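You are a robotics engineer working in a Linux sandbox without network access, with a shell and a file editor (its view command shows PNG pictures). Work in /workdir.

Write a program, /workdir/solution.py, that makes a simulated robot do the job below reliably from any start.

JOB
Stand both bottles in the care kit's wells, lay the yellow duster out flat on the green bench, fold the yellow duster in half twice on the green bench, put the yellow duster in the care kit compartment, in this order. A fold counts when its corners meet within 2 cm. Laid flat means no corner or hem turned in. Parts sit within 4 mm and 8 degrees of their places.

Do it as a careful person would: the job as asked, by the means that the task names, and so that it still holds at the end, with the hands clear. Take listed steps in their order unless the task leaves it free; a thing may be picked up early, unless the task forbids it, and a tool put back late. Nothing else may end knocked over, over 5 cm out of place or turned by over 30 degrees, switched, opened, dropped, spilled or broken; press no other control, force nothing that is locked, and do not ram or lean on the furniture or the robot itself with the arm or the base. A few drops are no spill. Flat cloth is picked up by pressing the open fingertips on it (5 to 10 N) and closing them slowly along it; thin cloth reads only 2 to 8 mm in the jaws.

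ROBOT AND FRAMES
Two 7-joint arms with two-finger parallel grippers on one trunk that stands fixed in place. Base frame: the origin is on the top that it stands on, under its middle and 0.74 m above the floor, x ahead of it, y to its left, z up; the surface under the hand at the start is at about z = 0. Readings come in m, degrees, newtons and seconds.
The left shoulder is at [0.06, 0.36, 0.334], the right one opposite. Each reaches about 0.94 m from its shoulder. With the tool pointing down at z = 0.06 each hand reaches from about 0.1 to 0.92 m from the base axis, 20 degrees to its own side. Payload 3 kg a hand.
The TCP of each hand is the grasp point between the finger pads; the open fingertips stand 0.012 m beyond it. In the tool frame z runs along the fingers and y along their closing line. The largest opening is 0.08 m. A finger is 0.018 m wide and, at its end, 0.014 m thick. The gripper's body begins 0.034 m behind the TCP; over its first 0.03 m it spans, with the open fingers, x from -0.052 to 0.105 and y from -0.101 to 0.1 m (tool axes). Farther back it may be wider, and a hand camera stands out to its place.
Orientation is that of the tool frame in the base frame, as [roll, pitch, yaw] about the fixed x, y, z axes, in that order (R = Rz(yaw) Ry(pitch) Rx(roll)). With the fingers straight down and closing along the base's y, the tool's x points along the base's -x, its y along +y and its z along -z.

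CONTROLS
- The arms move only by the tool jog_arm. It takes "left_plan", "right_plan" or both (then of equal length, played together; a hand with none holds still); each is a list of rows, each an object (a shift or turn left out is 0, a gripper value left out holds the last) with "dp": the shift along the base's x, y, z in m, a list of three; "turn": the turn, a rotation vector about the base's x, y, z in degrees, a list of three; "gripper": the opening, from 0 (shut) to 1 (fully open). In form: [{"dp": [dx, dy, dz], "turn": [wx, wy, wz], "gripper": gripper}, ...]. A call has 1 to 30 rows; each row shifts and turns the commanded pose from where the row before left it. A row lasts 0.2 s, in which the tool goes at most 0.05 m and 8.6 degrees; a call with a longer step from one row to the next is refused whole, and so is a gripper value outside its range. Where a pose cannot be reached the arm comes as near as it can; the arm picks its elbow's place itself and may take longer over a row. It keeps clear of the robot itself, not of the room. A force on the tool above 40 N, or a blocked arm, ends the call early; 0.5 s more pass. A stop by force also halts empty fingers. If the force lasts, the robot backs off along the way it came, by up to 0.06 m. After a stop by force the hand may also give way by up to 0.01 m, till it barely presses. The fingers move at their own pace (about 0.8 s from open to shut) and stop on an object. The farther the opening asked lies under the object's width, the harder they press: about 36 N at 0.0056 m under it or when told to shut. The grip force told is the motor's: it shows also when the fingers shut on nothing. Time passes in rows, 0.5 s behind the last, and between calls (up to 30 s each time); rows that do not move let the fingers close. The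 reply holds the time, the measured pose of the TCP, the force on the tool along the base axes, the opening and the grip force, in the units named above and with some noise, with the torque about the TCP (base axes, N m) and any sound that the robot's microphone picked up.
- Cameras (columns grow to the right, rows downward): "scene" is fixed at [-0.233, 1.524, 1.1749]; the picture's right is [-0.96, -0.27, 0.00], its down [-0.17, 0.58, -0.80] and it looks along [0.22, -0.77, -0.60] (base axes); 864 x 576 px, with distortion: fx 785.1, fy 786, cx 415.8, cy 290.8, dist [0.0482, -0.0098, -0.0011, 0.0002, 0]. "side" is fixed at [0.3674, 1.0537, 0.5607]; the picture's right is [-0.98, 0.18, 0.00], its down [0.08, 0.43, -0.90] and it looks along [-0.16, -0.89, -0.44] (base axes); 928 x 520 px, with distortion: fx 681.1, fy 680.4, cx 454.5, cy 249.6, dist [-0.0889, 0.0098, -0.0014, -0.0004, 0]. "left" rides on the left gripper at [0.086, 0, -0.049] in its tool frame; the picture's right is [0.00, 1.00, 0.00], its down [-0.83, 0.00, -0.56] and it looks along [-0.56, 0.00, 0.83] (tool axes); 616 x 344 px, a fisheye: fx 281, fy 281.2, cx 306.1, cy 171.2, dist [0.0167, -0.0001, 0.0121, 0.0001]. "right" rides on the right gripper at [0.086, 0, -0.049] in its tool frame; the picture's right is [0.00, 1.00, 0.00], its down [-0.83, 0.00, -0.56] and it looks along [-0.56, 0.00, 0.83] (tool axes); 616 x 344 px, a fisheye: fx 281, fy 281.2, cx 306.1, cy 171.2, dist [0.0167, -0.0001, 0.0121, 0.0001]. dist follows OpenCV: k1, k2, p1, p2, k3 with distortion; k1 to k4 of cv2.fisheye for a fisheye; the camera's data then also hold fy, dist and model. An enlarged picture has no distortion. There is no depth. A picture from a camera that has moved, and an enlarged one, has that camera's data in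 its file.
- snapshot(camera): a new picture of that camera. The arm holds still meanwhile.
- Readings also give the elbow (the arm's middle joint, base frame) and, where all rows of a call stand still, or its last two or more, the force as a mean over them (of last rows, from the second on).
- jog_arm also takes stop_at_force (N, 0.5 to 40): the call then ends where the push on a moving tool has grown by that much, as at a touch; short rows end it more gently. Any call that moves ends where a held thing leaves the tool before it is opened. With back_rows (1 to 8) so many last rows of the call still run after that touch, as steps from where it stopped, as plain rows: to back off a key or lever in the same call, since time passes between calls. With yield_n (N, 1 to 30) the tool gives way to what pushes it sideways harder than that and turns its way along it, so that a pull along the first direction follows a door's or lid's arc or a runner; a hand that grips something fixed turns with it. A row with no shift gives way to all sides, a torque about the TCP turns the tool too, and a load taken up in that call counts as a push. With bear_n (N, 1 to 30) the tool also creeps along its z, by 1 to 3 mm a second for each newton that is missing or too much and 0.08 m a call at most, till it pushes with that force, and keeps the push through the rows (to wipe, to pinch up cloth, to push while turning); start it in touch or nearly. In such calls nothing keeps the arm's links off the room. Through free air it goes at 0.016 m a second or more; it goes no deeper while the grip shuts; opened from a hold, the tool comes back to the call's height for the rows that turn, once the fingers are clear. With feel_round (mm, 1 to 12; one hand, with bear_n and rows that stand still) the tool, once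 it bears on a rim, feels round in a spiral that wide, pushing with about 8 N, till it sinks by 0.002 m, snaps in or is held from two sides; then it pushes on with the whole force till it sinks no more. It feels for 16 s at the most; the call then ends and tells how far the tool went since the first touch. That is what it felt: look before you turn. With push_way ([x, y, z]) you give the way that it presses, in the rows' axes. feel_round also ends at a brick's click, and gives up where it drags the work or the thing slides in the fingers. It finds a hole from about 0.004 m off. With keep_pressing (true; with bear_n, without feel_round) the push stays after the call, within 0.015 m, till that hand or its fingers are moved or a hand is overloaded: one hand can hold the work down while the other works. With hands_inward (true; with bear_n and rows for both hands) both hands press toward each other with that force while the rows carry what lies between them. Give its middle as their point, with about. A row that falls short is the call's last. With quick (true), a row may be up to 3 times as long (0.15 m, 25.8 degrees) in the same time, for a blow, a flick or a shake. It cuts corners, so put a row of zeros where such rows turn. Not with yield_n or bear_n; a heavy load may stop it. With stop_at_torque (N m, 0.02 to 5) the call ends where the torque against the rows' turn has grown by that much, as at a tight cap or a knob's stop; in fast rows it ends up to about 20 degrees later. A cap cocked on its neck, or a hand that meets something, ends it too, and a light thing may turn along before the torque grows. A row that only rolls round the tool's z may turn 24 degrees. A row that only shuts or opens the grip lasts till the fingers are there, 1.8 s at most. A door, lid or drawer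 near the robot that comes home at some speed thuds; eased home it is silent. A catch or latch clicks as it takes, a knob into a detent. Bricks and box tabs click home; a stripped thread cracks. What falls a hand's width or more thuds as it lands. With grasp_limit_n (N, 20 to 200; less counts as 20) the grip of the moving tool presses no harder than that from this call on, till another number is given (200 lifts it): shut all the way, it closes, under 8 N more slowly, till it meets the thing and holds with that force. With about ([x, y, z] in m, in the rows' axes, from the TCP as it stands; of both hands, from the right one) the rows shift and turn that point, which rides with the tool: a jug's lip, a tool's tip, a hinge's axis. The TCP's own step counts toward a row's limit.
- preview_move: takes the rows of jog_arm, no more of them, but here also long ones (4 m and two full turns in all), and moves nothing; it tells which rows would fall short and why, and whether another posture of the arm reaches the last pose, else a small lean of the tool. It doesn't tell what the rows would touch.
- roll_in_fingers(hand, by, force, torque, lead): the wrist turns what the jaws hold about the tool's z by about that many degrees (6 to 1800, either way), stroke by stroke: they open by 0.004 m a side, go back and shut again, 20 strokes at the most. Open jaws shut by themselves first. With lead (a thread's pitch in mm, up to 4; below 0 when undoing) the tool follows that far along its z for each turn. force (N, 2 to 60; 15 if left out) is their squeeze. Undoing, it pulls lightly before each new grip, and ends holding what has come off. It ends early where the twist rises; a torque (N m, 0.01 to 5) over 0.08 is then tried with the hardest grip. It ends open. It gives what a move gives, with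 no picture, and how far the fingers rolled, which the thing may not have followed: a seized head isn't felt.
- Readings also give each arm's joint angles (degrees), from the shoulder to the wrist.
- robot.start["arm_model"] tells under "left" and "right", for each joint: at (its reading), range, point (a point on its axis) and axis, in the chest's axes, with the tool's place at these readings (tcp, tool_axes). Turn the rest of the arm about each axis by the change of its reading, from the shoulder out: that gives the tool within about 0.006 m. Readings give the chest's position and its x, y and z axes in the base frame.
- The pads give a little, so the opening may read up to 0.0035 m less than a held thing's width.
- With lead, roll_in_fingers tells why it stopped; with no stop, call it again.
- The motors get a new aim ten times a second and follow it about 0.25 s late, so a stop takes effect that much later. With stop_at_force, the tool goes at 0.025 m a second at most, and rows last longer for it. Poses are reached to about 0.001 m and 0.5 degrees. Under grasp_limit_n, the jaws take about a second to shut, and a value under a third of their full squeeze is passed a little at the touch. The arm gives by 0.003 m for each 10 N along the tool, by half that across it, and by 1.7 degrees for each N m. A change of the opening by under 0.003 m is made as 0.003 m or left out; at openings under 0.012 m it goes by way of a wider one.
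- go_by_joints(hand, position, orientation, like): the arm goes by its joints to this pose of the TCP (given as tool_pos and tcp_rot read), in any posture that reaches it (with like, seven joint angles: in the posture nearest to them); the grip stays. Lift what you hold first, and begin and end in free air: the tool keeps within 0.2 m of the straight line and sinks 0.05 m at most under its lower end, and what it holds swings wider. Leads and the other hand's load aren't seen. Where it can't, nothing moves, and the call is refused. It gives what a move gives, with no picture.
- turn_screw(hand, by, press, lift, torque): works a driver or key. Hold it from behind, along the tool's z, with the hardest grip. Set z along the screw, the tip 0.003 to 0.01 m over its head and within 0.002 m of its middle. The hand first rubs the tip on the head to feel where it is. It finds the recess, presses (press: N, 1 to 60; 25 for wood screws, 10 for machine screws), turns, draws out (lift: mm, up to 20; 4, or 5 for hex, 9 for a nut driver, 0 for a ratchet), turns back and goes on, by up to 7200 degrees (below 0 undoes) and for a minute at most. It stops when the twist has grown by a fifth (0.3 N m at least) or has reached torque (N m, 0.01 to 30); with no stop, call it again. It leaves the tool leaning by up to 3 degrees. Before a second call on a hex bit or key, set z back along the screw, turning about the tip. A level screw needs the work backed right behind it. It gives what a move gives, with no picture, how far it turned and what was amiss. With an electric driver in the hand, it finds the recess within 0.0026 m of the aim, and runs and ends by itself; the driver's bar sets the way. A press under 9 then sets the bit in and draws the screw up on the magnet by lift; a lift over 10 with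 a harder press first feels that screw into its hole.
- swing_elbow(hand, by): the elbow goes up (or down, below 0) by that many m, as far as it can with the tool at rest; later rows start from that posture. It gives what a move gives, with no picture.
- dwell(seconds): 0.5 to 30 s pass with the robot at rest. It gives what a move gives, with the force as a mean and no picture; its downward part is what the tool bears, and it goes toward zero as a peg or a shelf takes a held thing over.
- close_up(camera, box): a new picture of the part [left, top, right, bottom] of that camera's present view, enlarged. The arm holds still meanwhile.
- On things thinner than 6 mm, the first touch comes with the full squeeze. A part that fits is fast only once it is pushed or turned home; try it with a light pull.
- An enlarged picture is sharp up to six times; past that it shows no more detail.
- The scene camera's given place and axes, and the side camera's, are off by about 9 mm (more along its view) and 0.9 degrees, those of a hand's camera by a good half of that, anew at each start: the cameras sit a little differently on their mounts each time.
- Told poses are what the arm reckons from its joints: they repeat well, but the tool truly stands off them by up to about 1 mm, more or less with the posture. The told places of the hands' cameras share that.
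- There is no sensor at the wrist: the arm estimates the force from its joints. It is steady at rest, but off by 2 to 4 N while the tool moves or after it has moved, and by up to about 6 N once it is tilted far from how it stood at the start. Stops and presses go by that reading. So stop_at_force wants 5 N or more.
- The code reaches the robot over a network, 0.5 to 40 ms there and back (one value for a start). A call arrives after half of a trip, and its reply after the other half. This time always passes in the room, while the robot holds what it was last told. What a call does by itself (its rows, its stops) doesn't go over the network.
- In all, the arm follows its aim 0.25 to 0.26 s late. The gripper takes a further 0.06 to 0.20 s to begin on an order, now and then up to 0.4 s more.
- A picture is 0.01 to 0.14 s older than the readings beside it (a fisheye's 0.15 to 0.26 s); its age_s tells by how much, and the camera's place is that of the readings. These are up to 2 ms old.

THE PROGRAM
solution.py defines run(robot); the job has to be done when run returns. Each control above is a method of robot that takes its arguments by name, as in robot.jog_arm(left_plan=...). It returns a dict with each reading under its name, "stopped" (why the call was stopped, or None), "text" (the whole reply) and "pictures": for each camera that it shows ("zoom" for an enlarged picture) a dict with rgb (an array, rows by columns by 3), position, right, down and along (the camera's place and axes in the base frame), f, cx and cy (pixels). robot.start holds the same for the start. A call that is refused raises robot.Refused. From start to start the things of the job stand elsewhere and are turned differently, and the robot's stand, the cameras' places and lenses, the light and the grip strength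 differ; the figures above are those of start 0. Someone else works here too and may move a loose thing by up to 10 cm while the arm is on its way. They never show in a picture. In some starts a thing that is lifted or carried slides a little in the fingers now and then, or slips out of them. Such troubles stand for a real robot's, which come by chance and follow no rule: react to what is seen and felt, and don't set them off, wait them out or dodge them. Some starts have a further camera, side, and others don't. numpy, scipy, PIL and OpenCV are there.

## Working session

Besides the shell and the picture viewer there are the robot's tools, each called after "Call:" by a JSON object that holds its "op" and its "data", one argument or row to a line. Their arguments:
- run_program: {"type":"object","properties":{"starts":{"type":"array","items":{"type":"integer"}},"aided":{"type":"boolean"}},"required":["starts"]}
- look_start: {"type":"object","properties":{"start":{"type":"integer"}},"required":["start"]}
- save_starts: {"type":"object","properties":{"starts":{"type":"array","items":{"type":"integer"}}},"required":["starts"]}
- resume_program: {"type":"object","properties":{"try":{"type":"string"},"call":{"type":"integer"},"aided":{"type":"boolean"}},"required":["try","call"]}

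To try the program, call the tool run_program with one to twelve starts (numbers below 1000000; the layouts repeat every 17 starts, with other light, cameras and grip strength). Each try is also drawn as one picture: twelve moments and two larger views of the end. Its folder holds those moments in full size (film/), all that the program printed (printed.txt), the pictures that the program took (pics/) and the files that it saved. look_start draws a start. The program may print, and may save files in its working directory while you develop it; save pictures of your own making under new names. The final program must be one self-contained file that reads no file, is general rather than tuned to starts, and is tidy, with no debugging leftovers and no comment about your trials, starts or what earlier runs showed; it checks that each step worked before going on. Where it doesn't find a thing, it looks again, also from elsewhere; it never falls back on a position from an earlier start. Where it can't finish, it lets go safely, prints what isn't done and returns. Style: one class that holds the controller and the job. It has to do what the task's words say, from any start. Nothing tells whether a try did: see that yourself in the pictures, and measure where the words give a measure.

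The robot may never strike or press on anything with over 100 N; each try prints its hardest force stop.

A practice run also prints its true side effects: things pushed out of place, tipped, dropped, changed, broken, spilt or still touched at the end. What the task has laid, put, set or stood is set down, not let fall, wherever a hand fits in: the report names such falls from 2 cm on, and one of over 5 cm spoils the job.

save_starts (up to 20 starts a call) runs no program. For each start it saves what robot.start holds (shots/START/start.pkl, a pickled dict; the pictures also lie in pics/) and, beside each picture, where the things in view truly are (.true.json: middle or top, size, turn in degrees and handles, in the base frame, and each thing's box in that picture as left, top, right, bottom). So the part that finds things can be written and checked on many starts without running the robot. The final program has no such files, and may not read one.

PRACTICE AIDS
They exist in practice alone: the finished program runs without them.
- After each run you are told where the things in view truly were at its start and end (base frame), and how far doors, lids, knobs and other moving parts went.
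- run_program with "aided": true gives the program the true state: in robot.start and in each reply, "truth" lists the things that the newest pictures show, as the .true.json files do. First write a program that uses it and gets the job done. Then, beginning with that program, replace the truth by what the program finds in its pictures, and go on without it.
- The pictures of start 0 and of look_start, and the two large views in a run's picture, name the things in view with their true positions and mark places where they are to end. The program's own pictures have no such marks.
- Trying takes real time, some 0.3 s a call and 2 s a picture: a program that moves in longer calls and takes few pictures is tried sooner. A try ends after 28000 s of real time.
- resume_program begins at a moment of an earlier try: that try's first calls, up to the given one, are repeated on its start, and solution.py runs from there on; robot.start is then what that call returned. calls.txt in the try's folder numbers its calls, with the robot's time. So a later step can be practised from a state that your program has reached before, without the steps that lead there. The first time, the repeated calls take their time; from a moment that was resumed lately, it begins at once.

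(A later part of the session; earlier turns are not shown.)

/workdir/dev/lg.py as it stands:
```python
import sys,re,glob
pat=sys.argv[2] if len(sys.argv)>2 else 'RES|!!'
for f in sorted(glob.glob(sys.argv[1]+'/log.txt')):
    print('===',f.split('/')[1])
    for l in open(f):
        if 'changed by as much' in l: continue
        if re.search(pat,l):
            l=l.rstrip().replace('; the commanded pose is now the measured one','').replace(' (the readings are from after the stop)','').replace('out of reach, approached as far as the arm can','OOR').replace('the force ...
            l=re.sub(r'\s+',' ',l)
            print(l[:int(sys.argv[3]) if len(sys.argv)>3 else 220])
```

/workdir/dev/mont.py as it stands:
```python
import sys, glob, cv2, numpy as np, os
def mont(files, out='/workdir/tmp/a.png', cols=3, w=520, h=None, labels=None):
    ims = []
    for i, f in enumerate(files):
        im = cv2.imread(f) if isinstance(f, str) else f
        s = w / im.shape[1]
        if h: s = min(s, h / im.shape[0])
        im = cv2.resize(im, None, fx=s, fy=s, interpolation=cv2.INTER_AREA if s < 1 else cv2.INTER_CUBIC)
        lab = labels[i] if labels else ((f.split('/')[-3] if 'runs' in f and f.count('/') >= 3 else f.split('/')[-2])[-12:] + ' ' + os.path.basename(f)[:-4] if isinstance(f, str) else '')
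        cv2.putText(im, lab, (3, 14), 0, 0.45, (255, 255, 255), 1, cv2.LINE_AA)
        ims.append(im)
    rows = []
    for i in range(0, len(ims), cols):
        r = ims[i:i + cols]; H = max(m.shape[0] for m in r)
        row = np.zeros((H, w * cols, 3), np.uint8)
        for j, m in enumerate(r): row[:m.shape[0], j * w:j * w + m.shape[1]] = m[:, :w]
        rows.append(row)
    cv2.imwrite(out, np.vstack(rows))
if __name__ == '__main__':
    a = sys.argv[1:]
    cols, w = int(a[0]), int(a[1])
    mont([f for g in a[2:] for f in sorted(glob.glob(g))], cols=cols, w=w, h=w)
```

```bash
cd /workdir; cat src/30_seeing.py src/40_bottles.py
```

```text
    # ------------------------------------------------------------------ seeing

    def picture(self, hand, target=None, width=360):
        """An enlarged view, so many pixels of the hand's camera wide, around a point if one is given."""
        camera = self.robot.start['pictures'][hand]
        size = np.array(camera['rgb'].shape[1::-1])
        middle = size * [0.5, 0.39]
        if target is not None:
            pose = self.measured(hand)
            rotation = rotation_of(pose)
            middle = pixels_of(dict(camera, place=pose[:3] + rotation.apply(CAMERA_MOUNT),
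                                    axes=rotation.apply(CAMERA_AXES).T), target)
        middle = np.clip(middle, [width / 2, 40], size - [width / 2, 40])
        half = np.minimum(width / 2, np.minimum(middle, size - middle))
        box = [int(value) for value in (*(middle - half), *(middle + half))]
        view = self.robot.close_up(camera=hand, box=box)['pictures']['zoom']
        view = self.placed(dict(view, hand=hand), self.camera_error[hand])
        self.add_colours(view)
        self.hide_fingers(view)
        return view

    @staticmethod
    def placed(view, error):
        """The view with its camera's place and axes corrected by the mounting error."""
        axes = np.array([view['right'], view['down'], view['along']], float).T
        return dict(view, place=np.array(view['position']) + axes @ error[:3],
                    axes=axes @ Rotation.from_rotvec(error[3:]).as_matrix())

    def add_colours(self, view):
        """Adds log redness, blueness and brightness, each measured against the green bench."""
        red, green, blue = np.moveaxis(np.log(blurred(view['rgb'], 0.8) + 4), 2, 0)
        colours = np.dstack([red - green, blue - green, green])
        lit = colours[::3, ::3].reshape(-1, 3)
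        lit = lit[(lit[:, 2] > np.log(35)) & (lit[:, 1] < 0.05)]
        known = self.bench_colour.get(view['hand'])
        limit = np.percentile(lit[:, 0], 5) + 0.12 if known is None else known[0] + 0.12
        bench = lit[lit[:, 0] < limit]
        if known is None or len(bench) > 3000:
            self.bench_colour[view['hand']] = np.median(bench, axis=0)
        view['red'], view['blue'], view['light'] = np.moveaxis(colours - self.bench_colour[view['hand']], 2, 0)
        view['bench'] = (view['red'] < 0.14) & (np.abs(view['blue']) < 0.17) & (view['light'] > -1.2)
        view['yellow'] = (view['blue'] < -0.33) & (view['red'] > 0.15)
        smooth = blurred(view['rgb'], 0.8) / np.exp(self.bench_colour[view['hand']][2])
        view['smooth'] = np.dstack([smooth, np.ones(smooth.shape[:2])]).astype(np.float32)

    def hide_fingers(self, view):
        """Marks the part of a view that the hand's own fingers may cover."""
        pose = self.measured(view['hand'])
        half = self.state[view['hand'] + '_opening'] / 2
        hidden = np.zeros(view['bench'].shape, np.uint8)
        for side in (-1, 1):
            corners = grid([-0.012, 0.012], side * (half + np.array([-0.002, 0.018])), [-0.04, 0.014])
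            corners[:, 1] += side * 0.012 * (corners[:, 2] < 0) * (np.abs(corners[:, 1]) > half + 0.01)
            pixels = pixels_of(view, pose[:3] + rotation_of(pose).apply(corners))
            cv2.fillConvexPoly(hidden, cv2.convexHull(np.clip(pixels, -5000, 5000).astype(np.int32)), 1)
        view['hidden'] = hidden > 0
        view['smooth'][view['hidden'], 3] = 0

    def calibrate(self, views):
        """Finds how the hand cameras truly sit, so that the bench's grain agrees between views."""
        patch, search = 36, 12
        grains = []
        for view in views:
            grain = top_view(view, blurred(view['light'], 0.8), MAP_ORIGIN, MAP_SHAPE, MAP_CELL)
            bench = top_view(view, view['bench'], MAP_ORIGIN, MAP_SHAPE, MAP_CELL) > 0.99
            bench = cv2.erode(bench.astype(np.uint8), disc(4)).astype(np.float32)
            grain = (grain - blurred(grain * bench, 3.5) / np.maximum(blurred(bench, 3.5), 1e-3)) * bench
            grains.append((np.clip(grain, -0.04, 0.04), cv2.blur(bench, (patch, patch), anchor=(0, 0)) > 0.85))
        matches = []
        for a, b in itertools.combinations(range(len(views)), 2):
            pairs = []
            for row, column in np.argwhere((grains[a][1] & grains[b][1])[::14, ::14]) * 14:
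                around = grains[b][0][max(row - search, 0):row + patch + search,
                                      max(column - search, 0):column + patch + search]
                if around.shape != (patch + 2 * search,) * 2:
                    continue
                scores = cv2.matchTemplate(around, grains[a][0][row:row + patch, column:column + patch],
                                           cv2.TM_CCOEFF_NORMED)
                peak = peak_of(scores)
                if peak is not None and scores.max() > 0.33:
                    middle = np.array([row, column]) + (patch - 1) / 2
                    pairs.append([middle, middle + peak - search])
            if len(pairs) > 3:
                points = np.pad(MAP_ORIGIN + MAP_CELL * np.array(pairs), ((0, 0), (0, 0), (0, 1)))
                matches.append([(views[i], pixels_of(views[i], points[:, k])) for k, i in enumerate((a, b))])
        spread = np.tile([0.003] * 3 + [0.005] * 3, 2)

        def misfit(scaled):
            error = dict(zip(HANDS, (scaled * spread).reshape(2, 6)))
            gaps = [np.subtract(*(on_level(self.placed(view, error[view['hand']]), pixels, 0.0)
                                  for view, pixels in match)).ravel() for match in matches]
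            return np.concatenate([*gaps, scaled * 0.001])

        scaled = np.zeros(12)
        for tolerance in (0.004, 0.001):
            scaled = least_squares(misfit, scaled, loss='cauchy', f_scale=tolerance, diff_step=1e-3).x
        self.camera_error = dict(zip(HANDS, (scaled * spread).reshape(2, 6)))
        return [self.placed(view, self.camera_error[view['hand']]) for view in views]

    def kit_outline(self, cell):
        """The kit and a margin around it, as a polygon on the map in cells of this size."""
        outline = self.on_kit(SQUARE * (KIT_HALF + 0.02))
        return np.rint((outline - MAP_ORIGIN) / cell)[:, ::-1].astype(np.int32)

    def map_bench(self, views):
        """Adds the bench that these views show to the map of free room."""
        for view in views:
            seen = top_view(view, view['bench'], MAP_ORIGIN, MAP_SHAPE, MAP_CELL) > 0.5
            self.free |= cv2.morphologyEx(seen.astype(np.uint8), cv2.MORPH_OPEN, disc(3))
        for place, _ in self.bottles.values():
            cv2.circle(self.free, np.rint((place - MAP_ORIGIN) / MAP_CELL)[::-1].astype(int).tolist(), 25, 1, -1)
        self.free |= cv2.dilate(max((self.cloth_mask(view, MAP_CELL) for view in views), key=np.sum), disc(3))
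        _, parts, stats, _ = cv2.connectedComponentsWithStats(self.free)
        bench = parts == 1 + np.argmax(stats[1:, cv2.CC_STAT_AREA])
        self.walls = (MAP_ORIGIN[0] + MAP_CELL * np.flatnonzero(bench.sum(axis=1) > 40)[-1] - 0.008,
                      MAP_ORIGIN[1] + MAP_CELL * np.flatnonzero(bench.sum(axis=0) > 40)[0] + 0.008)
        free = (bench & ~self.overhang).astype(np.uint8)
        if self.kit is not None:
            cv2.fillPoly(free, [self.kit_outline(MAP_CELL)], 1)
        free = cv2.morphologyEx(free, cv2.MORPH_CLOSE, disc(4))
        self.room = cv2.distanceTransform(free, cv2.DIST_L2, 5) * MAP_CELL

    def map_overhangs(self, views):
        """Marks the brush's red handle, which juts out over bench that is seen to be free."""
        votes = sum(top_view(view, view['red'] > 0.66, MAP_ORIGIN, MAP_SHAPE, MAP_CELL, HANDLE_HEIGHT) for view in views)
        votes[:round((self.walls[0] - 0.13 - MAP_ORIGIN[0]) / MAP_CELL)] = 0
        self.overhang = cv2.dilate((votes > 2.5).astype(np.uint8), disc(2)) > 0

    def cloth_mask(self, view, cell):
        """The duster's silhouette on the map, in cells of this size."""
        shape = np.rint(np.array(MAP_SHAPE) * MAP_CELL / cell).astype(int)
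        yellow = top_view(view, view['yellow'], MAP_ORIGIN, shape, cell, 0.002) > 0.5
        bench = top_view(view, view['bench'], MAP_ORIGIN, shape, cell, 0.002) > 0.5
        if self.kit is not None:
            bench = cv2.fillPoly(bench.astype(np.uint8), [self.kit_outline(cell)], 1)
        count, parts, stats, _ = cv2.connectedComponentsWithStats(yellow.astype(np.uint8))
        mask = np.zeros(shape, np.uint8)
        for part in 1 + np.argsort(-stats[1:, cv2.CC_STAT_AREA])[:min(count - 1, 4)]:
            piece = (parts == part).astype(np.uint8)
            rim = cv2.dilate(piece, disc(round(0.01 / cell))) > cv2.dilate(piece, disc(round(0.004 / cell)))
            if piece.sum() * cell ** 2 > 0.004 and bench[rim].mean() > 0.4:
                outlines, _ = cv2.findContours(piece, cv2.RETR_EXTERNAL, cv2.CHAIN_APPROX_NONE)
                return cv2.drawContours(mask, outlines, -1, 1, -1)
        return mask

    def find_kit(self, views):
        """The kit's (x, y, yaw) from its red floor and its outline, or None."""
        floor = np.max([top_view(view, (view['red'] > 0.66) & (view['blue'] > -0.02), MAP_ORIGIN, MAP_SHAPE,
                                 MAP_CELL, KIT_FLOOR) for view in views], axis=0) > 0.5
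        floor = cv2.morphologyEx(floor.astype(np.uint8), cv2.MORPH_OPEN, disc(17))
        outlines, _ = cv2.findContours(floor, cv2.RETR_EXTERNAL, cv2.CHAIN_APPROX_NONE)
        if not outlines:
            return None
        middle, size, angle = cv2.minAreaRect(max(outlines, key=cv2.contourArea))
        if not all(0.16 < side * MAP_CELL < 0.23 for side in size):
            return None
        middle = MAP_ORIGIN + MAP_CELL * np.array(middle[::-1])
        block = grid(np.linspace(0.115, 0.155, 4), np.linspace(-0.09, 0.09, 12))

        def wood(yaw):
            points = raised(middle + turned(block, yaw), KIT_TOP)
            return sum(sampled(view, ((view['red'] > 0.28) & (view['light'] < 0.3)).astype(np.float32), points).sum()
                       for view in views)

        yaw = max(-angle + np.arange(0, 360, 90), key=wood)
        views = sorted(views, key=lambda view: np.linalg.norm(view['place'][:2] - middle))[:4]
        return self.fit_kit(views, [*(middle - turned(COMPARTMENT_MIDDLE, yaw)), wrapped(yaw)], 0.003)[0]

    @staticmethod
    def fit_kit(views, start, step):
        """Moves the kit's model onto the edges in these views."""
        ring = np.array([heading(angle) for angle in range(0, 360, 15)])
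        outlines = []
        for view in views:
            camera = turned(view['place'][:2] - start[:2], -start[2])
            points = [raised(bottle['well'] + ring * (bottle['radius'] + 0.001), KIT_TOP) for bottle in BOTTLES.values()]
            normals = [ring, ring]
            for normal in np.array([[1, 0], [0, 1], [-1, 0], [0, -1]]):
                line = (normal + np.outer(np.linspace(-0.9, 0.9, 16), across(normal))) * KIT_HALF
                points.append(raised(line, KIT_TOP if camera @ normal < np.abs(normal) @ KIT_HALF else 0.0))
                normals.append(np.tile(normal, (16, 1)))
            outlines.append((np.concatenate(points), raised(turned(np.concatenate(normals), start[2]), 0.0)))

        def score(candidates, gap):
            total = 0
            for view, (points, normals) in zip(views, outlines):
                places = np.array([kit[:2] + turned(points[:, :2], kit[2]) for kit in candidates])
                total = total + edge_strength(view, raised(places, points[:, 2]), normals, gap)
            return total / len(views)

        return climbed(score, start, (step, step, step * 400))

    @staticmethod
    def bottle_likeness(view, bottle, places, floor):
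        """How well (0 to 1) the colours in a view fit this bottle standing at each place."""
        neutral = (view['red'] > 0.05) & (view['red'] < 0.45) & (view['blue'] > -0.12) & ~view['hidden']
        toward = view['place'][:2] - places
        toward /= np.linalg.norm(toward, axis=1, keepdims=True) + 1e-9

        def mean_of(image, radius, z, angles):
            points = np.stack([places + radius * turned(toward, angle) for angle in angles], axis=1)
            return sampled(view, image.astype(np.float32), raised(points, floor + z)).mean(axis=1)

        cap = (0.006, bottle['height'] - 0.002, range(0, 360, 60))
        shoulder = (0.7 * bottle['radius'] + 0.3 * CAP_RADIUS, bottle['height'] - CAP_HEIGHT - 0.7 * SHOULDER_HEIGHT,
                    range(-75, 76, 30))
        likeness = mean_of(neutral, *cap) * mean_of(neutral if bottle['white'] else view['yellow'], *shoulder)
        cap_light = mean_of(view['light'], *cap)
        if not bottle['white']:
            return likeness * (cap_light < 0.4)
        return (likeness * mean_of(view['light'] > 0.15, *shoulder)
                * np.clip((mean_of(view['light'], *shoulder) - cap_light) / 0.4, 0, 1))

    def find_bottle(self, views, name, near=None, floor=0.0):
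        """Where this bottle stands, or None; near limits the search to the reach of a nudge."""
        bottle = BOTTLES[name]
        if near is None:
            places = grid(np.arange(0.1, self.walls[0], 0.003), np.arange(self.walls[1], 0.15, 0.003))
        else:
            places = near + grid(*[np.arange(-0.13, 0.13, 0.002)] * 2)
        likeness = np.array([self.bottle_likeness(view, bottle, places, floor) for view in views])
        best = np.argmax(likeness.sum(axis=0))
        witnesses = [view for view, like in zip(views, likeness[:, best]) if like > 0.5]
        if len(witnesses) < min(2, len(views)):
            return None
        return self.fit_bottle(witnesses, bottle, places[best], floor)[0]

    @staticmethod
    def fit_bottle(views, bottle, start, floor):
        """Moves a standing bottle's model onto the edges in these views."""
        outlines = []
        top, radius = bottle['height'], bottle['radius']
        for view in views:
            toward = view['place'][:2] - start
            points, normals = [], []
            for size, low, high in ((radius, 0.03, top - CAP_HEIGHT - SHOULDER_HEIGHT), (CAP_RADIUS, top - CAP_HEIGHT, top)):
                tangent = np.degrees(np.arccos(min(size / np.linalg.norm(toward), 1)))
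                for side, z in itertools.product((-1, 1), np.linspace(low, high, 10)):
                    normals.append(heading(bearing(toward) + side * tangent))
                    points.append([*(size * normals[-1]), floor + z])
            for size, z, facing in ((CAP_RADIUS, top - 0.0005, 180), (CAP_RADIUS, top - CAP_HEIGHT, 0),
                                    (radius, bottle['label'][1], 0)):
                for angle in np.linspace(-70, 70, 14):
                    normals.append(heading(bearing(toward) + facing + angle))
                    points.append([*(size * normals[-1]), floor + z])
            outlines.append((np.array(points), raised(normals, 0.0)))

        def score(candidates, gap):
            return np.mean([edge_strength(view, raised(candidates, 0.0)[:, None] + points, normals, gap)
                            for view, (points, normals) in zip(views, outlines)], axis=0)

        return climbed(score, start, (0.0015, 0.0015))

    def survey(self):
        """Looks over the bench from several poses with both hands, calibrates, and finds the things."""
        views = []
        for x, y, z, yaw, pitch, roll in ((0.42, 0.33, 0.4, 0, 15, 0), (0.45, 0.22, 0.33, -65, 25, 0),
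                                          (0.4, 0.36, 0.3, 35, 5, 0), (0.44, 0.2, 0.36, 0, 18, 12)):
            self.move({hand: pose_of((x, side * y), z, side * yaw, pitch, side * roll) for hand, side in SIDE.items()},
                      {'rows': 1})
            views += [self.picture(hand) for hand in HANDS]
        views = self.calibrate(views)
        self.map_bench(views)
        self.map_overhangs(views)
        self.kit = self.find_kit(views)
        for name in BOTTLES:
            place = self.find_bottle(views, name)
            if place is not None:
                self.bottles[name] = (place, 0.0)
        self.map_bench(views)

    def look_at(self, hand, target, distance=0.3, yaw=None, width=300):
        """Takes a picture of a point from about that far, from a pose that is free and close by."""
        options = grid(np.arange(-180, 181, 15), [5, 15, 26, 36, 46], [-20, 0, 20], [distance, distance * 1.12])
        poses = np.column_stack([np.zeros((len(options), 3)), options[:, :3], np.full(len(options), FULL_OPENING)])
        sight = np.array([-np.sin(np.radians(28)), 0, np.cos(np.radians(28))])
        poses[:, :3] = target - rotation_of(poses).apply(CAMERA_MOUNT + options[:, 3:] * sight)
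        aside = {OTHER[hand]: self.resting(OTHER[hand])}
        cost = (np.abs(poses[:, 3] - (self.aim[hand][3] if yaw is None else yaw)) / (90 if yaw is None else 30)
                + np.hypot(poses[:, 4] - 26, poses[:, 5]) / 20 + options[:, 3] / distance
                + 300 * np.maximum(0.012 - self.pair_margins({hand: poses, **aside}), 0))
        self.travel({hand: poses[np.argmin(cost)]})
        return self.picture(hand, target, width)

    def check_kit(self):
        """Looks at the kit again, since it may have been moved."""
        view = self.look_at(RIGHT, raised(self.kit[:2], KIT_TOP), 0.4, None, 340)
        kit = self.find_kit([view])
        log('RES kit again', None if kit is None else kit - self.kit, self.fit_kit([view], self.kit, 0.002))

    # ------------------------------------------------------------------ bottles

    def plan_bottle(self, name):
        """The hand, and its poses at the bottle's cap and in the well, for carrying it upright."""
        bottle, (place, floor) = BOTTLES[name], self.bottles[name]
        well, grip = self.on_kit(bottle['well']), bottle['height'] - 0.004
        others, self.bottles = self.bottles, {key: spot for key, spot in self.bottles.items() if key != name}
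        yaws, plans = np.arange(-180.0, 181.0, 10.0), []
        for hand, pitch in itertools.product(HANDS, range(-40, 65, 10)):
            picks = np.array([pose_of(place, floor + grip, yaw, pitch, opening=0.06) for yaw in yaws])
            drops = np.array([pose_of(well, KIT_FLOOR + grip, yaw, pitch, opening=0.04) for yaw in yaws])
            lacks = [np.maximum(0.011 - np.min([self.margins(hand, stage) for stage in (
                poses, changed(poses, z=poses[0, 2] + 0.04), drawn_back(poses, 0.05))], axis=0), 0)
                for poses in (picks, drops)]
            cost = (300 * np.add.outer(*lacks) + np.abs(np.subtract.outer(yaws, yaws)) / 150
                    + np.abs(yaws - self.aim[hand][3])[:, None] / 200 + abs(pitch) / (40 if pitch > 0 else 25)
                    + (1.5 if hand == LEFT else 0))
            pick, drop = np.unravel_index(np.argmin(cost), cost.shape)
            plans.append((cost.min(), hand, picks[pick], drops[drop]))
        self.bottles = others
        return min(plans, key=lambda plan: plan[0])[1:]

    def take_bottle(self, name):
        """Grips the bottle by its cap. Returns the hand and its pose in the well, or None."""
        hand, pick, drop = self.plan_bottle(name)
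        if not self.travel({hand: changed(drawn_back(pick, 0.05), opening=FULL_OPENING)}):
            return None
        place, floor = self.bottles.pop(name)
        seen = self.find_bottle([self.picture(hand, pick[:3] - [0, 0, 0.03], 260)], name, place, floor)
        if seen is None:
            return None
        if np.linalg.norm(seen - place) > 0.015:
            self.bottles[name] = (seen, floor)
            return None
        pick = changed(pick, xy=seen)
        if self.move({hand: drawn_back(pick, 0.035)}, {hand: pick, 'step': 0.02}, {'rows': 1}):
            self.move({hand: changed(pick, opening=0.03)}, {hand: changed(pick, opening=0.0)}, {'rows': 1})
        if self.holds_cap(hand):
            return hand, drop
        self.let_go(hand, 0.06)
        return None

    def holds_cap(self, hand):
        return abs(self.state[hand + '_opening'] - 2 * CAP_RADIUS) < 0.005 and self.aim[hand][6] == 0

    def let_go(self, hand, opening):
        """Opens the jaws where they are and draws the hand back."""
        self.load.pop(hand, None)
        pose = changed(self.aim[hand], opening=opening)
        self.move({hand: pose}, {hand: drawn_back(pose, 0.05), 'step': 0.025}, {'rows': 1})

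    def set_in_well(self, hand, name, drop):
        """Carries the held bottle low to its well and eases it in."""
        bottle, seated = BOTTLES[name], drop[2]
        self.load[hand] = np.array([[0, 0, -depth, bottle['radius']]
                                    for depth in (0.03, 0.055, bottle['height'] - bottle['radius'] - 0.006)])
        over = changed(drop, z=seated + KIT_TOP - KIT_FLOOR + 0.008, opening=0.0)
        aside = changed(over, xy=over[:2] + (0.035 + 0.0004 * max(over[4], 0)) * heading(over[3]))
        if self.margins(hand, aside)[0] < 0:
            aside = over
        if not self.carry(hand, aside):
            raise Trouble('the ' + name + ' did not get to its well')
        view = self.picture(hand, raised(over[:2], KIT_TOP), 320)
        self.kit, score = self.fit_kit([view], self.kit, 0.001)
        log('kit', self.kit, score, 'aside', aside[:2] - over[:2])
        over = changed(over, xy=self.on_kit(bottle['well']))
        self.move({hand: over}, {'rows': 1})
        self.move({hand: changed(over, z=seated - 0.002)}, step=0.005, stop_at_force=6)
        log('RES first', name, self.aim[hand][2] - seated, over)
        if self.aim[hand][2] > seated + 0.012:
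            self.move({hand: self.aim[hand], 'rows': 2}, bear_n=10, feel_round=4, push_way=[0, 0, -1])
            log('RES felt', name, self.aim[hand][2] - seated, self.aim[hand][:2] - over[:2])

    def look_for_bottle(self, name, near):
        """Looks for a bottle from above where it last was, then from elsewhere."""
        views = []
        for target, yaw in ((near, None), (near, 60), (self.kit[:2], 0), ((0.42, -0.15), 0)):
            views.append(self.look_at(RIGHT, raised(target, 0.05), 0.33, yaw, 360))
            place = self.find_bottle(views[-2:], name, near if len(views) < 3 else None)
            if place is not None:
                self.bottles[name] = (place, 0.0)
                return
        raise Trouble('the ' + name + ' is not to be seen standing')

    def stow_bottle(self, name):
        """Stands a bottle in its well, and sees that it stands there."""
        bottle, last = BOTTLES[name], np.array([0.45, -0.3])
        for _ in range(6):
            if name not in self.bottles:
                self.look_for_bottle(name, last)
            last = self.bottles[name][0]
            held = self.take_bottle(name)
            if not held:
                continue
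            hand, drop = held
            try:
                self.set_in_well(hand, name, drop)
            except Trouble:
                if self.holds_cap(hand):
                    raise
            last = self.aim[hand][:2]
            self.let_go(hand, 0.04)
            well = self.on_kit(bottle['well'])
            if np.linalg.norm(last - well) < 0.02:
                view = self.picture(hand, raised(well, 0.07), 260)
                place = self.find_bottle([view], name, well, KIT_FLOOR)
                log('RES check', name, None if place is None else place - well)
                if place is not None and np.linalg.norm(place - well) < 0.007:
                    self.bottles[name] = (well, KIT_FLOOR)
                    return
        raise Trouble('the ' + name + ' is not in its well')
```

```bash
cd /workdir; cat dev/debug.py; cat dev/e_study_turn.py
```

```text
# ======================= development only =======================
import time, pickle
np.set_printoptions(precision=3, suppress=True, linewidth=220)
LOG = open('log.txt', 'w')
def log(*a):
    print(*a, file=LOG, flush=True)

class TimeUp(Exception): pass
class Spy:
    def __init__(self, robot):
        self.last = 0; self.r = robot; self.start = robot.start; self.Refused = robot.Refused
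        self.t0 = time.time(); self.n = 0; self.truth = {}; self.note(robot.start)
        self.id = STARTS.get(tuple(robot.start['left_tool_pos']), -1)
    def note(self, s):
        for t in s.get('truth') or []:
            was = self.truth.get(t['name'])
            if was and any(k in t['name'] for k in ('kit', 'bottle', 'brush', ' tin')) and 'centre' in t and np.linalg.norm(np.subtract(t['centre'], was['centre'])) > 0.003:
                log('RES MOVED', t['name'], was['centre'], t['centre'], t.get('tilt'))
            self.truth[t['name']] = t
            if t['name'] == 'yellow duster' and t['own_corners'] != getattr(self, 'last', 0) and s.get('pictures'):
                self.last = t['own_corners']
                C = np.array(t['own_corners'])
                log('   truth', t['own_corners'], 'open', t['lies_open'], 'top', t['top_z'], 'sides', np.linalg.norm(C - np.roll(C, -1, 0), axis=1))
    def __getattr__(self, name):
        f = getattr(self.r, name)
        def call(**kw):
            s = f(**kw); self.n += 1
            head = f"  #{self.n} {name} rt={time.time()-self.t0:.0f} t={s.get('clock')}"
            if name == 'jog_arm':
                extra = [l for l in s['text'].split('\n') if not l.startswith(('clock', 'left_', 'right_', 'chest', 'left joints', 'right joints', 'stop'))]
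                for h in HANDS:
                    if h + '_plan' in kw:
                        head += f" | {h[0]}{len(kw[h+'_plan'])} {s[h+'_tool_pos']} F={s[h+'_wrist_force']} o={s[h+'_opening']} g={s[h+'_finger_force']}"
                if s['stopped'] or extra: head += f"\n  !! {s['stopped']} {extra} q={s['left_joint angles']} {s['right_joint angles']}"
            log(head); self.note(s)
            return s
        return call

LIMIT = 1700
def note(self, what, poses=None, cost=0):
    duster = self.duster
    if time.time() - self.robot.t0 > LIMIT and what in ('hang', 'tips', 'hem', 'corners', 'frame'): raise TimeUp
    self.count = getattr(self, 'count', 0) + 1
    v = duster['view']; mid = duster['middle']; cell = 0.001; o = mid - 0.24
    im = np.clip(top_view(v, v['rgb'], o, (480, 480), cell, 0.002), 0, 255).astype(np.uint8)[..., ::-1].copy()
    px = lambda p: tuple(int(round(t)) for t in ((np.asarray(p)[:2] - o) / cell)[::-1])
    T = self.robot.truth.get('yellow duster')
    if T:
        for c in T['own_corners']: cv2.circle(im, px(c), 5, (0, 0, 255), 1, cv2.LINE_AA)
    for h, p in (poses or {}).items():
        u = heading(p[3] + 90) * p[6] / 2
        cv2.line(im, px(p[:2] - u), px(p[:2] + u), (255, 0, 0) if h == LEFT else (255, 0, 255), 2, cv2.LINE_AA)
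    cv2.putText(im, f"{self.robot.id}.{self.count} {what} a={duster['area']:.2f} T={T['lies_open'] if T else '-'}", (3, 470), 0, 0.8, (255, 255, 255), 2, cv2.LINE_AA)
    cv2.imwrite(f'n{self.count:02d}.jpg', im)
    log('RES note', self.count, what, round(cost, 1), round(duster['area'], 3), T['lies_open'] if T else '', 'call', self.robot.n, 'rt', round(time.time() - self.robot.t0))
    keep = {k: v[k] for k in v if k not in ('red', 'blue', 'light', 'bench', 'yellow', 'smooth', 'shading')}
    pickle.dump(dict(view=keep, truth=T, kit=self.kit, bottles=self.bottles, walls=self.walls, room=None if self.room is None else self.room.astype(np.float16), err=self.camera_error, bench=self.bench_colour, aim=self.aim, call=self.robot.n), open(f'n{self.count:02d}.pkl', 'wb'))
Job.note = note

def peek(j, tag, forward, save=True):
    if not getattr(j, 'peeking', False): return
    j.move({h: j.aim[h] for h in HANDS}, {'rows': 1})
    j.peeks = getattr(j, 'peeks', 0) + 1
    out = []
    for h in HANDS:
        p = j.measured(h)
        if p[2] > 0.299 and j.rests(h): continue
        v = j.picture(h, p[:3] - [0, 0, 0.012], 280)
        if save: cv2.imwrite(f'p{j.peeks:03d}{h[0]}_{tag}.jpg', cv2.resize(v['rgb'][..., ::-1], (480, round(480 * v['rgb'].shape[0] / v['rgb'].shape[1])), interpolation=cv2.INTER_AREA))
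        C = np.array(j.robot.truth['yellow duster']['own_corners'])
        text = h[0] + f" o={j.state[h+'_opening']}"
        for k in range(4):
            d = C[k] - p[:3]
            if np.linalg.norm(d) < 0.1: text += f" c{k}({1000*d[:2]@forward:.0f},{1000*d[:2]@across(forward):.0f},{1000*d[2]+12:.0f})"
        out.append(text)
    log('RES peek', j.peeks, tag, ' | '.join(out))
Job.peek = peek

def report(j, what, variant=''):
    C = np.array(j.robot.truth['yellow duster']['own_corners'])
    D = np.linalg.norm(C[:, None] - C, axis=2) * 1000
    log('RES RESULT', what, variant, 'd01 d23 d12 d30 d02 d13', np.round([D[0, 1], D[2, 3], D[1, 2], D[3, 0], D[0, 2], D[1, 3]]), j.duster['size'], round(j.duster['fill'], 2))
    j.note(what)
    return C

def glance(j, tag):
    if not getattr(j, 'peeking', False): return
    j.peeks = getattr(j, 'peeks', 0) + 1
    hands = [h for h in HANDS if not j.rests(h)]
    mid = np.mean([j.aim[h][:3] for h in hands], axis=0); mid[2] = mid[2] / 2 + 0.01
    for cam in ('scene',):
        if not hasattr(j, 'fixed'):
            j.fixed = j.robot.snapshot(camera=cam)['pictures'][cam]
        c = j.fixed
        p = pixels_of(dict(c, place=np.array(c['position']), axes=np.array([c['right'], c['down'], c['along']]).T), mid)
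        r = 0.2 * c['f'] / np.linalg.norm(mid - c['position'])
        p = np.clip(p, r + 1, np.array(c['rgb'].shape[1::-1]) - r - 1)
        v = j.robot.close_up(camera=cam, box=[int(p[0] - r), int(p[1] - 0.75 * r), int(p[0] + r), int(p[1] + 0.75 * r)])['pictures']['zoom']
        cv2.imwrite(f'g{j.peeks:03d}_{tag}.jpg', cv2.resize(v['rgb'][..., ::-1], (480, 360), interpolation=cv2.INTER_AREA))
    log('RES glance', j.peeks, tag, j.robot.truth['yellow duster']['own_corners'], [j.state[h + '_opening'] for h in hands], [j.aim[h][:3] for h in hands])
Job.glance = glance

def variant():
    import os, re
    return int(re.search(r'(\d+)_start', os.getcwd()).group(1)) if re.search(r'(\d+)_start', os.getcwd()) else 0

def side(j, tag, save=True, hands=(RIGHT,), width=150, z=None):
    j.peeks = getattr(j, 'peeks', 0) + 1
    j.move({h: j.aim[h] for h in HANDS}, {'rows': 1})
    for hand in hands:
        p = j.measured(hand); q = p[:3].copy(); q[2] = q[2] - 0.012 if z is None else z
        v = j.picture(hand, q, width)
        if save: cv2.imwrite(f'g{j.peeks:03d}{hand[0]}_{tag}.jpg', v['rgb'][..., ::-1])
    p = j.measured(RIGHT)
    C = np.array(j.robot.truth['yellow duster']['own_corners'])
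    D = np.linalg.norm(C[:, None] - C, axis=2).max()
    log('RES side', tag, np.round((C - [p[0], p[1], 0]) * 1000).astype(int).tolist(), round(D * 1000), p[:3], [j.state[h + '_opening'] for h in HANDS], round(time.time() - j.robot.t0))
    return C

def run(robot):
    j = resumed(robot); j.peeking = False
    V = [dict(w=0.048, inset=0.008, roll=0), dict(w=0.048, inset=0.003, roll=2), dict(w=0.022, inset=-0.001, roll=6)][0]
    log('RES variant', V)
    d = j.see_duster()
    C = np.array(j.robot.truth['yellow duster']['own_corners'])
    O = d['outline']; f = d['frame']; y1 = np.sort(f[:, 1])[2:].mean()
    far, near = C[C[:, 0] < 0.4], C[C[:, 0] > 0.4]
    log('RES corners', near, far, f)
    F = np.array([-1.0, 0]); w = V['w']
    band = O[(O[:, 1] > y1 - 0.035) & (O[:, 1] < y1 - 0.01)]
    ends = {RIGHT: np.array([near[:, 0].max() + 0.001, near[:, 1].max() + 0.011]), LEFT: np.array([band[:, 0].max() - 0.001, y1 - 0.024])}
    goal = {RIGHT: np.array([far[:, 0].mean(), far[:, 1].mean() + 0.011]), LEFT: np.array([band[:, 0].min() + 0.002, y1 - 0.024])}
    up = {h: pose_of(ends[h] + F * (w / 2 + V['inset']), 0.014, -90 * SIDE[h], -18, 0, w) for h in HANDS}
    poses = {h: tipped(p, -F, V['roll']) for h, p in up.items()}
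    j.travel(j.above(poses, 0.05))
    pressed = j.press(poses, 0.016, 0.002)
    def closing(share):
        return {h: changed(p, xy=p[:2] + F * w / 2 * share, opening=w * (1 - share)) for h, p in pressed.items()}
    j.move(closing(0.25), closing(0.5), closing(0.7), closing(1), {'rows': 2})
    up = {h: changed(p, xy=p[:2] + F * w / 2) for h, p in up.items()}
    def at(dx, z, tip, opening=0.0):
        return {h: tipped(changed(p, xy=goal[h] + F * dx, z=z, opening=opening), F, tip) for h, p in up.items()}
    j.move(at(-0.255, 0.05, 0), step=0.012)
    j.move(at(-0.22, 0.09, 0), at(-0.16, 0.11, -15), at(-0.11, 0.085, -22), at(-0.08, 0.055, -25), at(-0.076, 0.045, -25), step=0.025)
    j.move(at(-0.07, 0.045, -25, 0.018), at(-0.062, 0.043, -20, 0.03), {'rows': 1}, at(-0.07, 0.1, -20, 0.03))
    C = side(j, 'up', hands=HANDS, width=160, z=0.01)
    tipx = max(C[0, 0], C[3, 0])
    for y in (C[0, 1] + 0.025, y1 - 0.035):
        def spread(opening, z):
            roll = np.degrees(np.arcsin(0.0008 / (opening + 0.014)))
            return {RIGHT: tipped(pose_of((tipx + 0.03 - opening / 2, y), z, 90, 0, 0, opening), F, -roll)}
        j.travel(spread(0.008, 0.05))
        z = j.press(spread(0.008, 0.03), 0.016, 0.002)[RIGHT][2]
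        side(j, 'anchor', width=200)
        for part in ((0.016, 0.024, 0.032), (0.04, 0.048), (0.056, 0.064), (0.072, 0.08)):
            j.move(*(spread(o, z) for o in part), {'rows': 1})
            log('RES force', [(j.state[h + '_wrist_force'], j.state[h + '_torque']) for h in HANDS])
            side(j, 'wipe', width=260)
        j.move(spread(0.08, 0.05))
    j.duster_place = np.array([0.33, 0.035])
    j.see_duster()
    report(j, 'F2')
```

```bash
cd /workdir; for r in runs/0{29,30,31,32,33,34,35,36,37,38,39,40,41,42,43,44,45,46,47,48,49,50,51,52,53,54}_start13; do echo "== $r"; grep -h "RES" $r/printed.txt | grep -v "stretch\|pinch" | cut -c1-260 | tail -4; done
```

```text
== runs/029_start13
== runs/030_start13
== runs/031_start13
== runs/032_start13
== runs/033_start13
== runs/034_start13
== runs/035_start13
== runs/036_start13
== runs/037_start13
== runs/038_start13
== runs/039_start13
== runs/040_start13
== runs/041_start13
== runs/042_start13
== runs/043_start13
== runs/044_start13
== runs/045_start13
    j.duster_place = q[:2]; d = j.see_duster(); report(j, 'slid'); log('RES off', d['middle'] - q[:2])
== runs/046_start13
== runs/047_start13
== runs/048_start13
== runs/049_start13
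== runs/050_start13
== runs/051_start13
== runs/052_start13
== runs/053_start13
== runs/054_start13
```

```bash
cd /workdir; ls runs/046_start13 runs/063_start13; for n in 029 030 031 032 033 034 035 036 037 038 039 040 041 042 043 044 045 046 047 048 049 050 051 052 053 054; do r=runs/${n}_start13; echo "== $r"; grep -h "RES" $r/log.txt | grep "RESULT\|variant" | cut -c1-230 | tail -3; done
```

```text
runs/046_start13:
calls.txt
film
film.png
g002_hang.jpg
g003_z2.jpg
g004_z-7.jpg
g005_z-14.jpg
g006_z-24.jpg
g007_z-48.jpg
g008_laid.jpg
g010_tilt15.jpg
g012_tilt30.jpg
g014_tilt-15.jpg
g016_tilt45.jpg
g018_tilt30fast.jpg
g020_plain.jpg
log.txt
pics
printed.txt
solution.py

runs/063_start13:
calls.txt
film
film.png
log.txt
n01.jpg
n01.pkl
n02.jpg
n02.pkl
n03.jpg
n03.pkl
n04.jpg
n04.pkl
n05.jpg
n05.pkl
n06.jpg
n06.pkl
pics
printed.txt
solution.py
== runs/029_start13
RES variant {'p0': -20, 'p1': -20, 'top': 80}
RES RESULT F2  d01 d23 d12 d30 d02 d13 [20. 17. 10.  8. 14. 20.] [0.161 0.163] 0.95
== runs/030_start13
RES variant {'p0': -20, 'p1': -20, 'b': 0.005, 'st': 0.0}
RES RESULT F2  d01 d23 d12 d30 d02 d13 [ 9. 22.  8. 19.  6. 27.] [0.164 0.165] 0.94
== runs/031_start13
RES variant {'p0': -28, 'p1': -20, 'b': 0.005, 'st': 0.0}
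== runs/032_start13
RES variant {'p0': -20, 'p1': -20, 'b': 0.007, 'st': 0.003}
RES RESULT F2  d01 d23 d12 d30 d02 d13 [21. 21.  6. 24. 19. 21.] [0.164 0.171] 0.88
== runs/033_start13
RES variant {'w': 0.054, 'c': 0.034, 'R': 0.0}
RES RESULT F2  d01 d23 d12 d30 d02 d13 [128.  72.  60.   6.  76. 126.] [0.161 0.169] 0.93
== runs/034_start13
RES variant {'w': 0.068, 'c': 0.032, 'R': 0.0}
RES RESULT F2  d01 d23 d12 d30 d02 d13 [146.  52.  92.   5.  55. 143.] [0.165 0.167] 0.92
== runs/035_start13
RES variant {'w': 0.076, 'o': 0.007}
RES RESULT F2  d01 d23 d12 d30 d02 d13 [21. 11.  7. 12. 22. 11.] [0.157 0.168] 0.94
== runs/036_start13
RES variant {'w': 0.06, 'o': 0.007}
RES RESULT F2  d01 d23 d12 d30 d02 d13 [25. 33.  6.  9. 28. 31.] [0.167 0.17 ] 0.9
== runs/037_start13
RES variant {'w': 0.046, 'o': 0.006}
RES RESULT F2  d01 d23 d12 d30 d02 d13 [98. 94.  5. 15. 98. 96.] [0.154 0.164] 0.77
== runs/038_start13
RES variant {'w': 0.078, 'o': 0.007, 'i': 0.022}
RES RESULT F2  d01 d23 d12 d30 d02 d13 [ 8. 47.  4. 41.  8. 49.] [0.16  0.163] 0.95
== runs/039_start13
RES variant {'w': 0.078, 'o': 0.006, 'i': 0.018}
RES RESULT F2  d01 d23 d12 d30 d02 d13 [38. 42.  4. 10. 38. 41.] [0.158 0.165] 0.93
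== runs/040_start13
RES variant {'w': 0.072, 'o': 0.008, 'i': 0.026}
RES RESULT F2  d01 d23 d12 d30 d02 d13 [ 4. 50.  2. 49.  3. 49.] [0.161 0.163] 0.95
== runs/041_start13
RES variant {'w': 0.074, 'o': 0.0075, 'i': 0.025, 'step': 0.047, 'tip': 27}
RES RESULT F2  d01 d23 d12 d30 d02 d13 [ 6. 33.  6. 27.  8. 33.] [0.16  0.165] 0.94
== runs/042_start13
RES variant {'w': 0.074, 'o': 0.0075, 'i': 0.025, 'step': 0.024, 'tip': 27}
RES RESULT F2  d01 d23 d12 d30 d02 d13 [ 4. 21.  3. 19.  5. 20.] [0.162 0.165] 0.95
== runs/043_start13
RES variant {'w': 0.076, 'o': 0.007, 'i': 0.023, 'step': 0.047, 'tip': 12}
RES RESULT F2  d01 d23 d12 d30 d02 d13 [ 3. 31.  7. 38. 10. 35.] [0.166 0.17 ] 0.91
== runs/044_start13
RES variant {'slide': False, 'w': 0.05, 'o': 0.008, 'up': 0.052}
RES RESULT F2  d01 d23 d12 d30 d02 d13 [ 3. 27.  8. 31.  9. 33.] [0.164 0.169] 0.93
== runs/045_start13
RES variant {'slide': True, 'w': 0.05, 'o': 0.008, 'up': 0.066}
RES RESULT F2  d01 d23 d12 d30 d02 d13 [29. 32.  5. 21. 26. 35.] [0.166 0.178] 0.9
== runs/046_start13
== runs/047_start13
RES variant {'w': 0.034, 'inset': -0.001, 'roll': 5}
== runs/048_start13
RES variant {'w': 0.034, 'inset': -0.001, 'roll': 5}
== runs/049_start13
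== runs/050_start13
RES variant {'w': 0.034, 'inset': -0.001, 'roll': 5}
RES RESULT F2  d01 d23 d12 d30 d02 d13 [ 94.  38.  18. 109.  94.  25.] [0.167 0.174] 0.93
== runs/051_start13
RES variant {'w': 0.048, 'inset': 0.008, 'roll': 0}
RES RESULT F2  d01 d23 d12 d30 d02 d13 [36. 34.  5.  5. 37. 35.] [0.144 0.162] 0.97
== runs/052_start13
RES variant {'w': 0.048, 'inset': 0.008, 'roll': 0}
RES RESULT F2  d01 d23 d12 d30 d02 d13 [66. 60.  4.  9. 68. 59.] [0.161 0.163] 0.97
== runs/053_start13
RES variant {'w': 0.048, 'inset': 0.008, 'roll': 0}
RES RESULT F2  d01 d23 d12 d30 d02 d13 [65. 66.  4.  6. 66. 65.] [0.159 0.163] 0.96
== runs/054_start13
RES variant {'w': 0.048, 'inset': 0.008, 'roll': 0}
RES RESULT F2  d01 d23 d12 d30 d02 d13 [ 9.  9.  5. 10.  8.  9.] [0.164 0.166] 0.95
```

```bash
cd /workdir; ls runs/063_start13/pics | tail -8; ls runs/054_start13 | head -30; python3 dev/lg.py 'runs/063_start*' 'RES|!!|option|flat\?|touch' 230 | tail -22; tail -40 runs/063_start13/calls.txt | cut -c1-150
```

```text
277_zoom.json
277_zoom.png
290_zoom.json
290_zoom.png
310_zoom.json
310_zoom.png
312_zoom.json
312_zoom.png
calls.txt
film
film.png
g001l_up.jpg
g001r_up.jpg
g002r_anchor.jpg
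g003r_wipe.jpg
g004r_wipe.jpg
g005r_wipe.jpg
g006r_wipe.jpg
g007r_anchor.jpg
g008r_wipe.jpg
g009r_wipe.jpg
g010r_wipe.jpg
g011r_wipe.jpg
log.txt
n01.jpg
n01.pkl
pics
printed.txt
solution.py
flat? [0.257 0.321] 0.974 [0.002 0.005 0.002 0.001]
 option tug 13.33 [0.317 0.254 0.317 0.254] [1.203 1.392 1.14 1.149] 0.09813300672504985
RES note 2 tug 13.3 0.893 0.81 call 30 rt 167
touch {'right': np.float64(0.0025), 'left': np.float64(0.0024)}
flat? [0.32 0.321] 0.974 [0.003 0.003 0.002 0.001]
RES note 3 fold1 3.0 1.113 1.0 call 40 rt 213
RES fold1 [0.43 0.03] [0. 1.]
touch {'left': np.float64(0.0027), 'right': np.float64(0.0022)}
RES pinch 0 {'left': (0.0023, 45.1, ([ 0.566, 0.02 , -3.744, 10. , 0.044])), 'right': (0.0023, 44.7, ([ 0.287, 0.038, -3.744, 10. , 0.044]))}
RES stretch 0.28 0.279 [-4.0, -0.1, -0.9] [4.0, -2.9, 2.3]
RES RESULT F1 d01 d23 d12 d30 d02 d13 [318. 317. 4. 5. 320. 316.] [0.163 0.323] 0.96
RES note 4 F1 0 0.562 0.51 call 60 rt 362
RES note 5 fold2 9.7 0.562 0.51 call 60 rt 362
touch {'left': np.float64(0.0032), 'right': np.float64(0.0032)}
RES pinch 0 {'left': (0.0035, 16.5, ([ 0.556, 0.08 , -92.79 , -18. , 0.048])), 'right': (0.0041, 45.3, ([ 0.553, -0.035, 87.366, -18. , 0.048]))}
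RES before wipe [[0.339, -0.031, 0.008], [0.268, -0.036, 0.001], [0.266, -0.039, 0.003], [0.337, -0.036, 0.009]]
touch {'right': np.float64(0.0061)}
touch {'right': np.float64(0.0048)}
RES RESULT F2 d01 d23 d12 d30 d02 d13 [51. 20. 5. 33. 52. 19.] [0.147 0.162] 0.96
RES note 6 F2 0 0.254 0.24 call 91 rt 523
flat? [0.149 0.162] 0.954 [0.001 0.004 0.003 0.003]
RES inset 0.028
232 433.3 s go_by_joints
233 436.7 s go_by_joints
234 438.6 s go_by_joints
235 439.7 s jog_arm
236 439.7 s close_up
237 444.3 s go_by_joints
238 447.1 s go_by_joints
239 448.9 s jog_arm
240 448.9 s preview_move
241 449.6 s jog_arm
242 451.7 s jog_arm
243 453.4 s jog_arm
244 454.1 s jog_arm
245 456.0 s jog_arm
246 459.6 s jog_arm
247 461.1 s jog_arm
248 461.1 s close_up
249 461.8 s jog_arm
250 464.9 s go_by_joints
251 467.0 s go_by_joints
252 467.9 s jog_arm
253 468.6 s jog_arm
254 470.4 s jog_arm
255 471.1 s jog_arm
256 474.0 s jog_arm
257 474.9 s jog_arm
258 476.5 s go_by_joints
259 477.9 s jog_arm
260 478.6 s jog_arm
261 480.5 s jog_arm
262 481.2 s jog_arm
263 484.1 s jog_arm
264 485.0 s jog_arm
265 488.4 s go_by_joints
266 490.4 s go_by_joints
267 490.4 s close_up
268 492.0 s go_by_joints
269 492.0 s close_up
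270 494.6 s go_by_joints
271 495.8 s jog_arm
```

```bash
cd /workdir; rm -f tmp/a.png; python3 dev/mont.py 4 400 'runs/054_start13/[gn]*.jpg'; cat dev/state_strip.py | cut -c1-300; cat dev/e_study_f2.py | head -70
```

```text
def resumed(robot):
    import zlib, base64
    S = pickle.loads(zlib.decompress(base64.b64decode("eJzt3X9sE9cdAHA752B+NsBYxbqKCxNdo05Q2NYJodKX4mhesZK1rGio7Rry48KZOXbwD6UJ0DMbIWTcxo88VmDThES7LV0VNq1a9wNhq9M2Rjs2oBMgoHVaMQZdV6OxkpYQ73747HN857uz70yWfr9/RD6/976f9+69u7NDuIs69lb/xibEZlzDEt/0hjF7pz/S3tG1qLElEKQWtUd8YW9TMNjUhdnpjUGqJeAPhYORljDux2ylU
    spy = Spy(robot); spy.id = S['id']
    spy.start = dict(robot.start, pictures={h: dict(c, rgb=np.zeros(c['rgb'], np.uint8)) for h, c in S['cams'].items()})
    spy.start['arm_model'] = {'left': {'at': [21.49, 3.76, 6.22, 120.98, -0.49, 55.3, 28.04], 'range': [[-164.0, 164.0], [-99.0, 99.0], [-164.0, 164.0], [6.0, 174.0], [-164.0, 164.0], [-33.0, 179.0], [-209.0, 119.0]], 'point': [[0.06, 0.36, 0.0], [0.06, 0.36, 0.0], [0.0793, 0.3524, 0.3154], [0.1521,
    j = Job(spy)
    j.kit, j.bottles, j.walls, j.camera_error, j.bench_colour, j.aim = S['kit'], S['bottles'], S['walls'], S['err'], S['bench'], S['aim']
    j.free = np.unpackbits(S['free'])[:450 * 800].reshape(450, 800)
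    j.free = cv2.morphologyEx(j.free, cv2.MORPH_CLOSE, disc(14))
    j.room = cv2.distanceTransform(j.free.astype(np.uint8), cv2.DIST_L2, 5) * MAP_CELL
    j.duster_place = np.mean(S['truth']['own_corners'], axis=0)[:2]
    return j

def variant():
    import os, re
    return int(re.search(r'(\d+)_start', os.getcwd()).group(1)) if re.search(r'(\d+)_start', os.getcwd()) else 0

def side(j, tag, save=True, hand=RIGHT):
    j.peeks = getattr(j, 'peeks', 0) + 1
    j.move({h: j.aim[h] for h in HANDS}, {'rows': 1})
    p = j.measured(hand); q = p[:3].copy(); q[2] = q[2] / 2 if q[2] > 0.05 else 0.01
    v = j.picture(hand, q, 330)
    if save: cv2.imwrite(f'g{j.peeks:03d}_{tag}.jpg', v['rgb'][..., ::-1])
    C = np.array(j.robot.truth['yellow duster']['own_corners'])
    D = np.linalg.norm(C[:, None] - C, axis=2).max()
    log('RES side', tag, np.round((C - [p[0], p[1], 0]) * 1000).astype(int).tolist(), round(D * 1000), p[:3], [j.state[h + '_opening'] for h in HANDS], [np.round(j.state[h + '_joint angles'])[[2, 4, 5]] for h in HANDS], round(time.time() - j.robot.t0))

def run(robot):
    j = resumed(robot); j.peeking = False
    V = [dict(w=0.074, o=0.0075, i=0.025, step=0.047, tip=27), dict(w=0.074, o=0.0075, i=0.025, step=0.024, tip=27), dict(w=0.076, o=0.007, i=0.023, step=0.047, tip=12)][(variant() - 41) % 3]
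    log('RES variant', V)
    d = j.see_duster()
    inset, w = V['i'], V['w']
    f = d['frame']; x = f[:, 0].mean(); y0, y1 = np.sort(f[:, 1])[:2].mean(), np.sort(f[:, 1])[2:].mean(); L = d['size'][1]
    poses = {LEFT: pose_of((x, y1 - 0.016), 0.014, -90, -18, 0, w), RIGHT: pose_of((x, y0 + inset), 0.014, 90, -18, 0, w)}
    j.hover(j.above(poses, 0.05))
    pressed = j.press(poses, 0.016, 0.003)
    j.move({h: changed(p, opening=V['o']) for h, p in pressed.items()}, {'rows': 4})
    side(j, 'pinched')
    Lh = (L - w) / 2 + 0.016
    F = np.array([1.0, 0])
    def at(dx, z, tip=V['tip']):
        return {h: tipped(changed(p, xy=p[:2] + [dx, 0], z=z, opening=V['o']), F, tip) for h, p in poses.items()}
    j.move(at(0, 0.04, 5), at(-0.005, 0.09, 15), at(-0.03, Lh + 0.02, 27), {**at(-0.15, Lh + 0.02, 27), 'step': 0.02}, at(-0.15, Lh + 0.012, 27), step=0.012)
    side(j, 'hang')
    j.move(at(-0.015, Lh - 0.018), at(0.02, Lh - 0.045), at(0.065, 0.048, 27), {**at(0.078, 0.038, 27), 'step': 0.01}, step=V['step'])
    side(j, 'laid')
    ends = {h: j.aim[h] for h in HANDS}
    j.move({h: changed(p, opening=0.024) for h, p in ends.items()}, {'rows': 2},
           {**{h: changed(p, xy=p[:2] + F * 0.045, z=p[2], opening=0.024) for h, p in ends.items()}, 'step': 0.01})
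    side(j, 'opened')
    j.move({h: tipped(changed(j.aim[h], z=0.12), F, -10) for h in HANDS})
    j.duster_place = np.array([x + 0.04, (y0 + y1) / 2])
    j.see_duster()
    report(j, 'F2')
```

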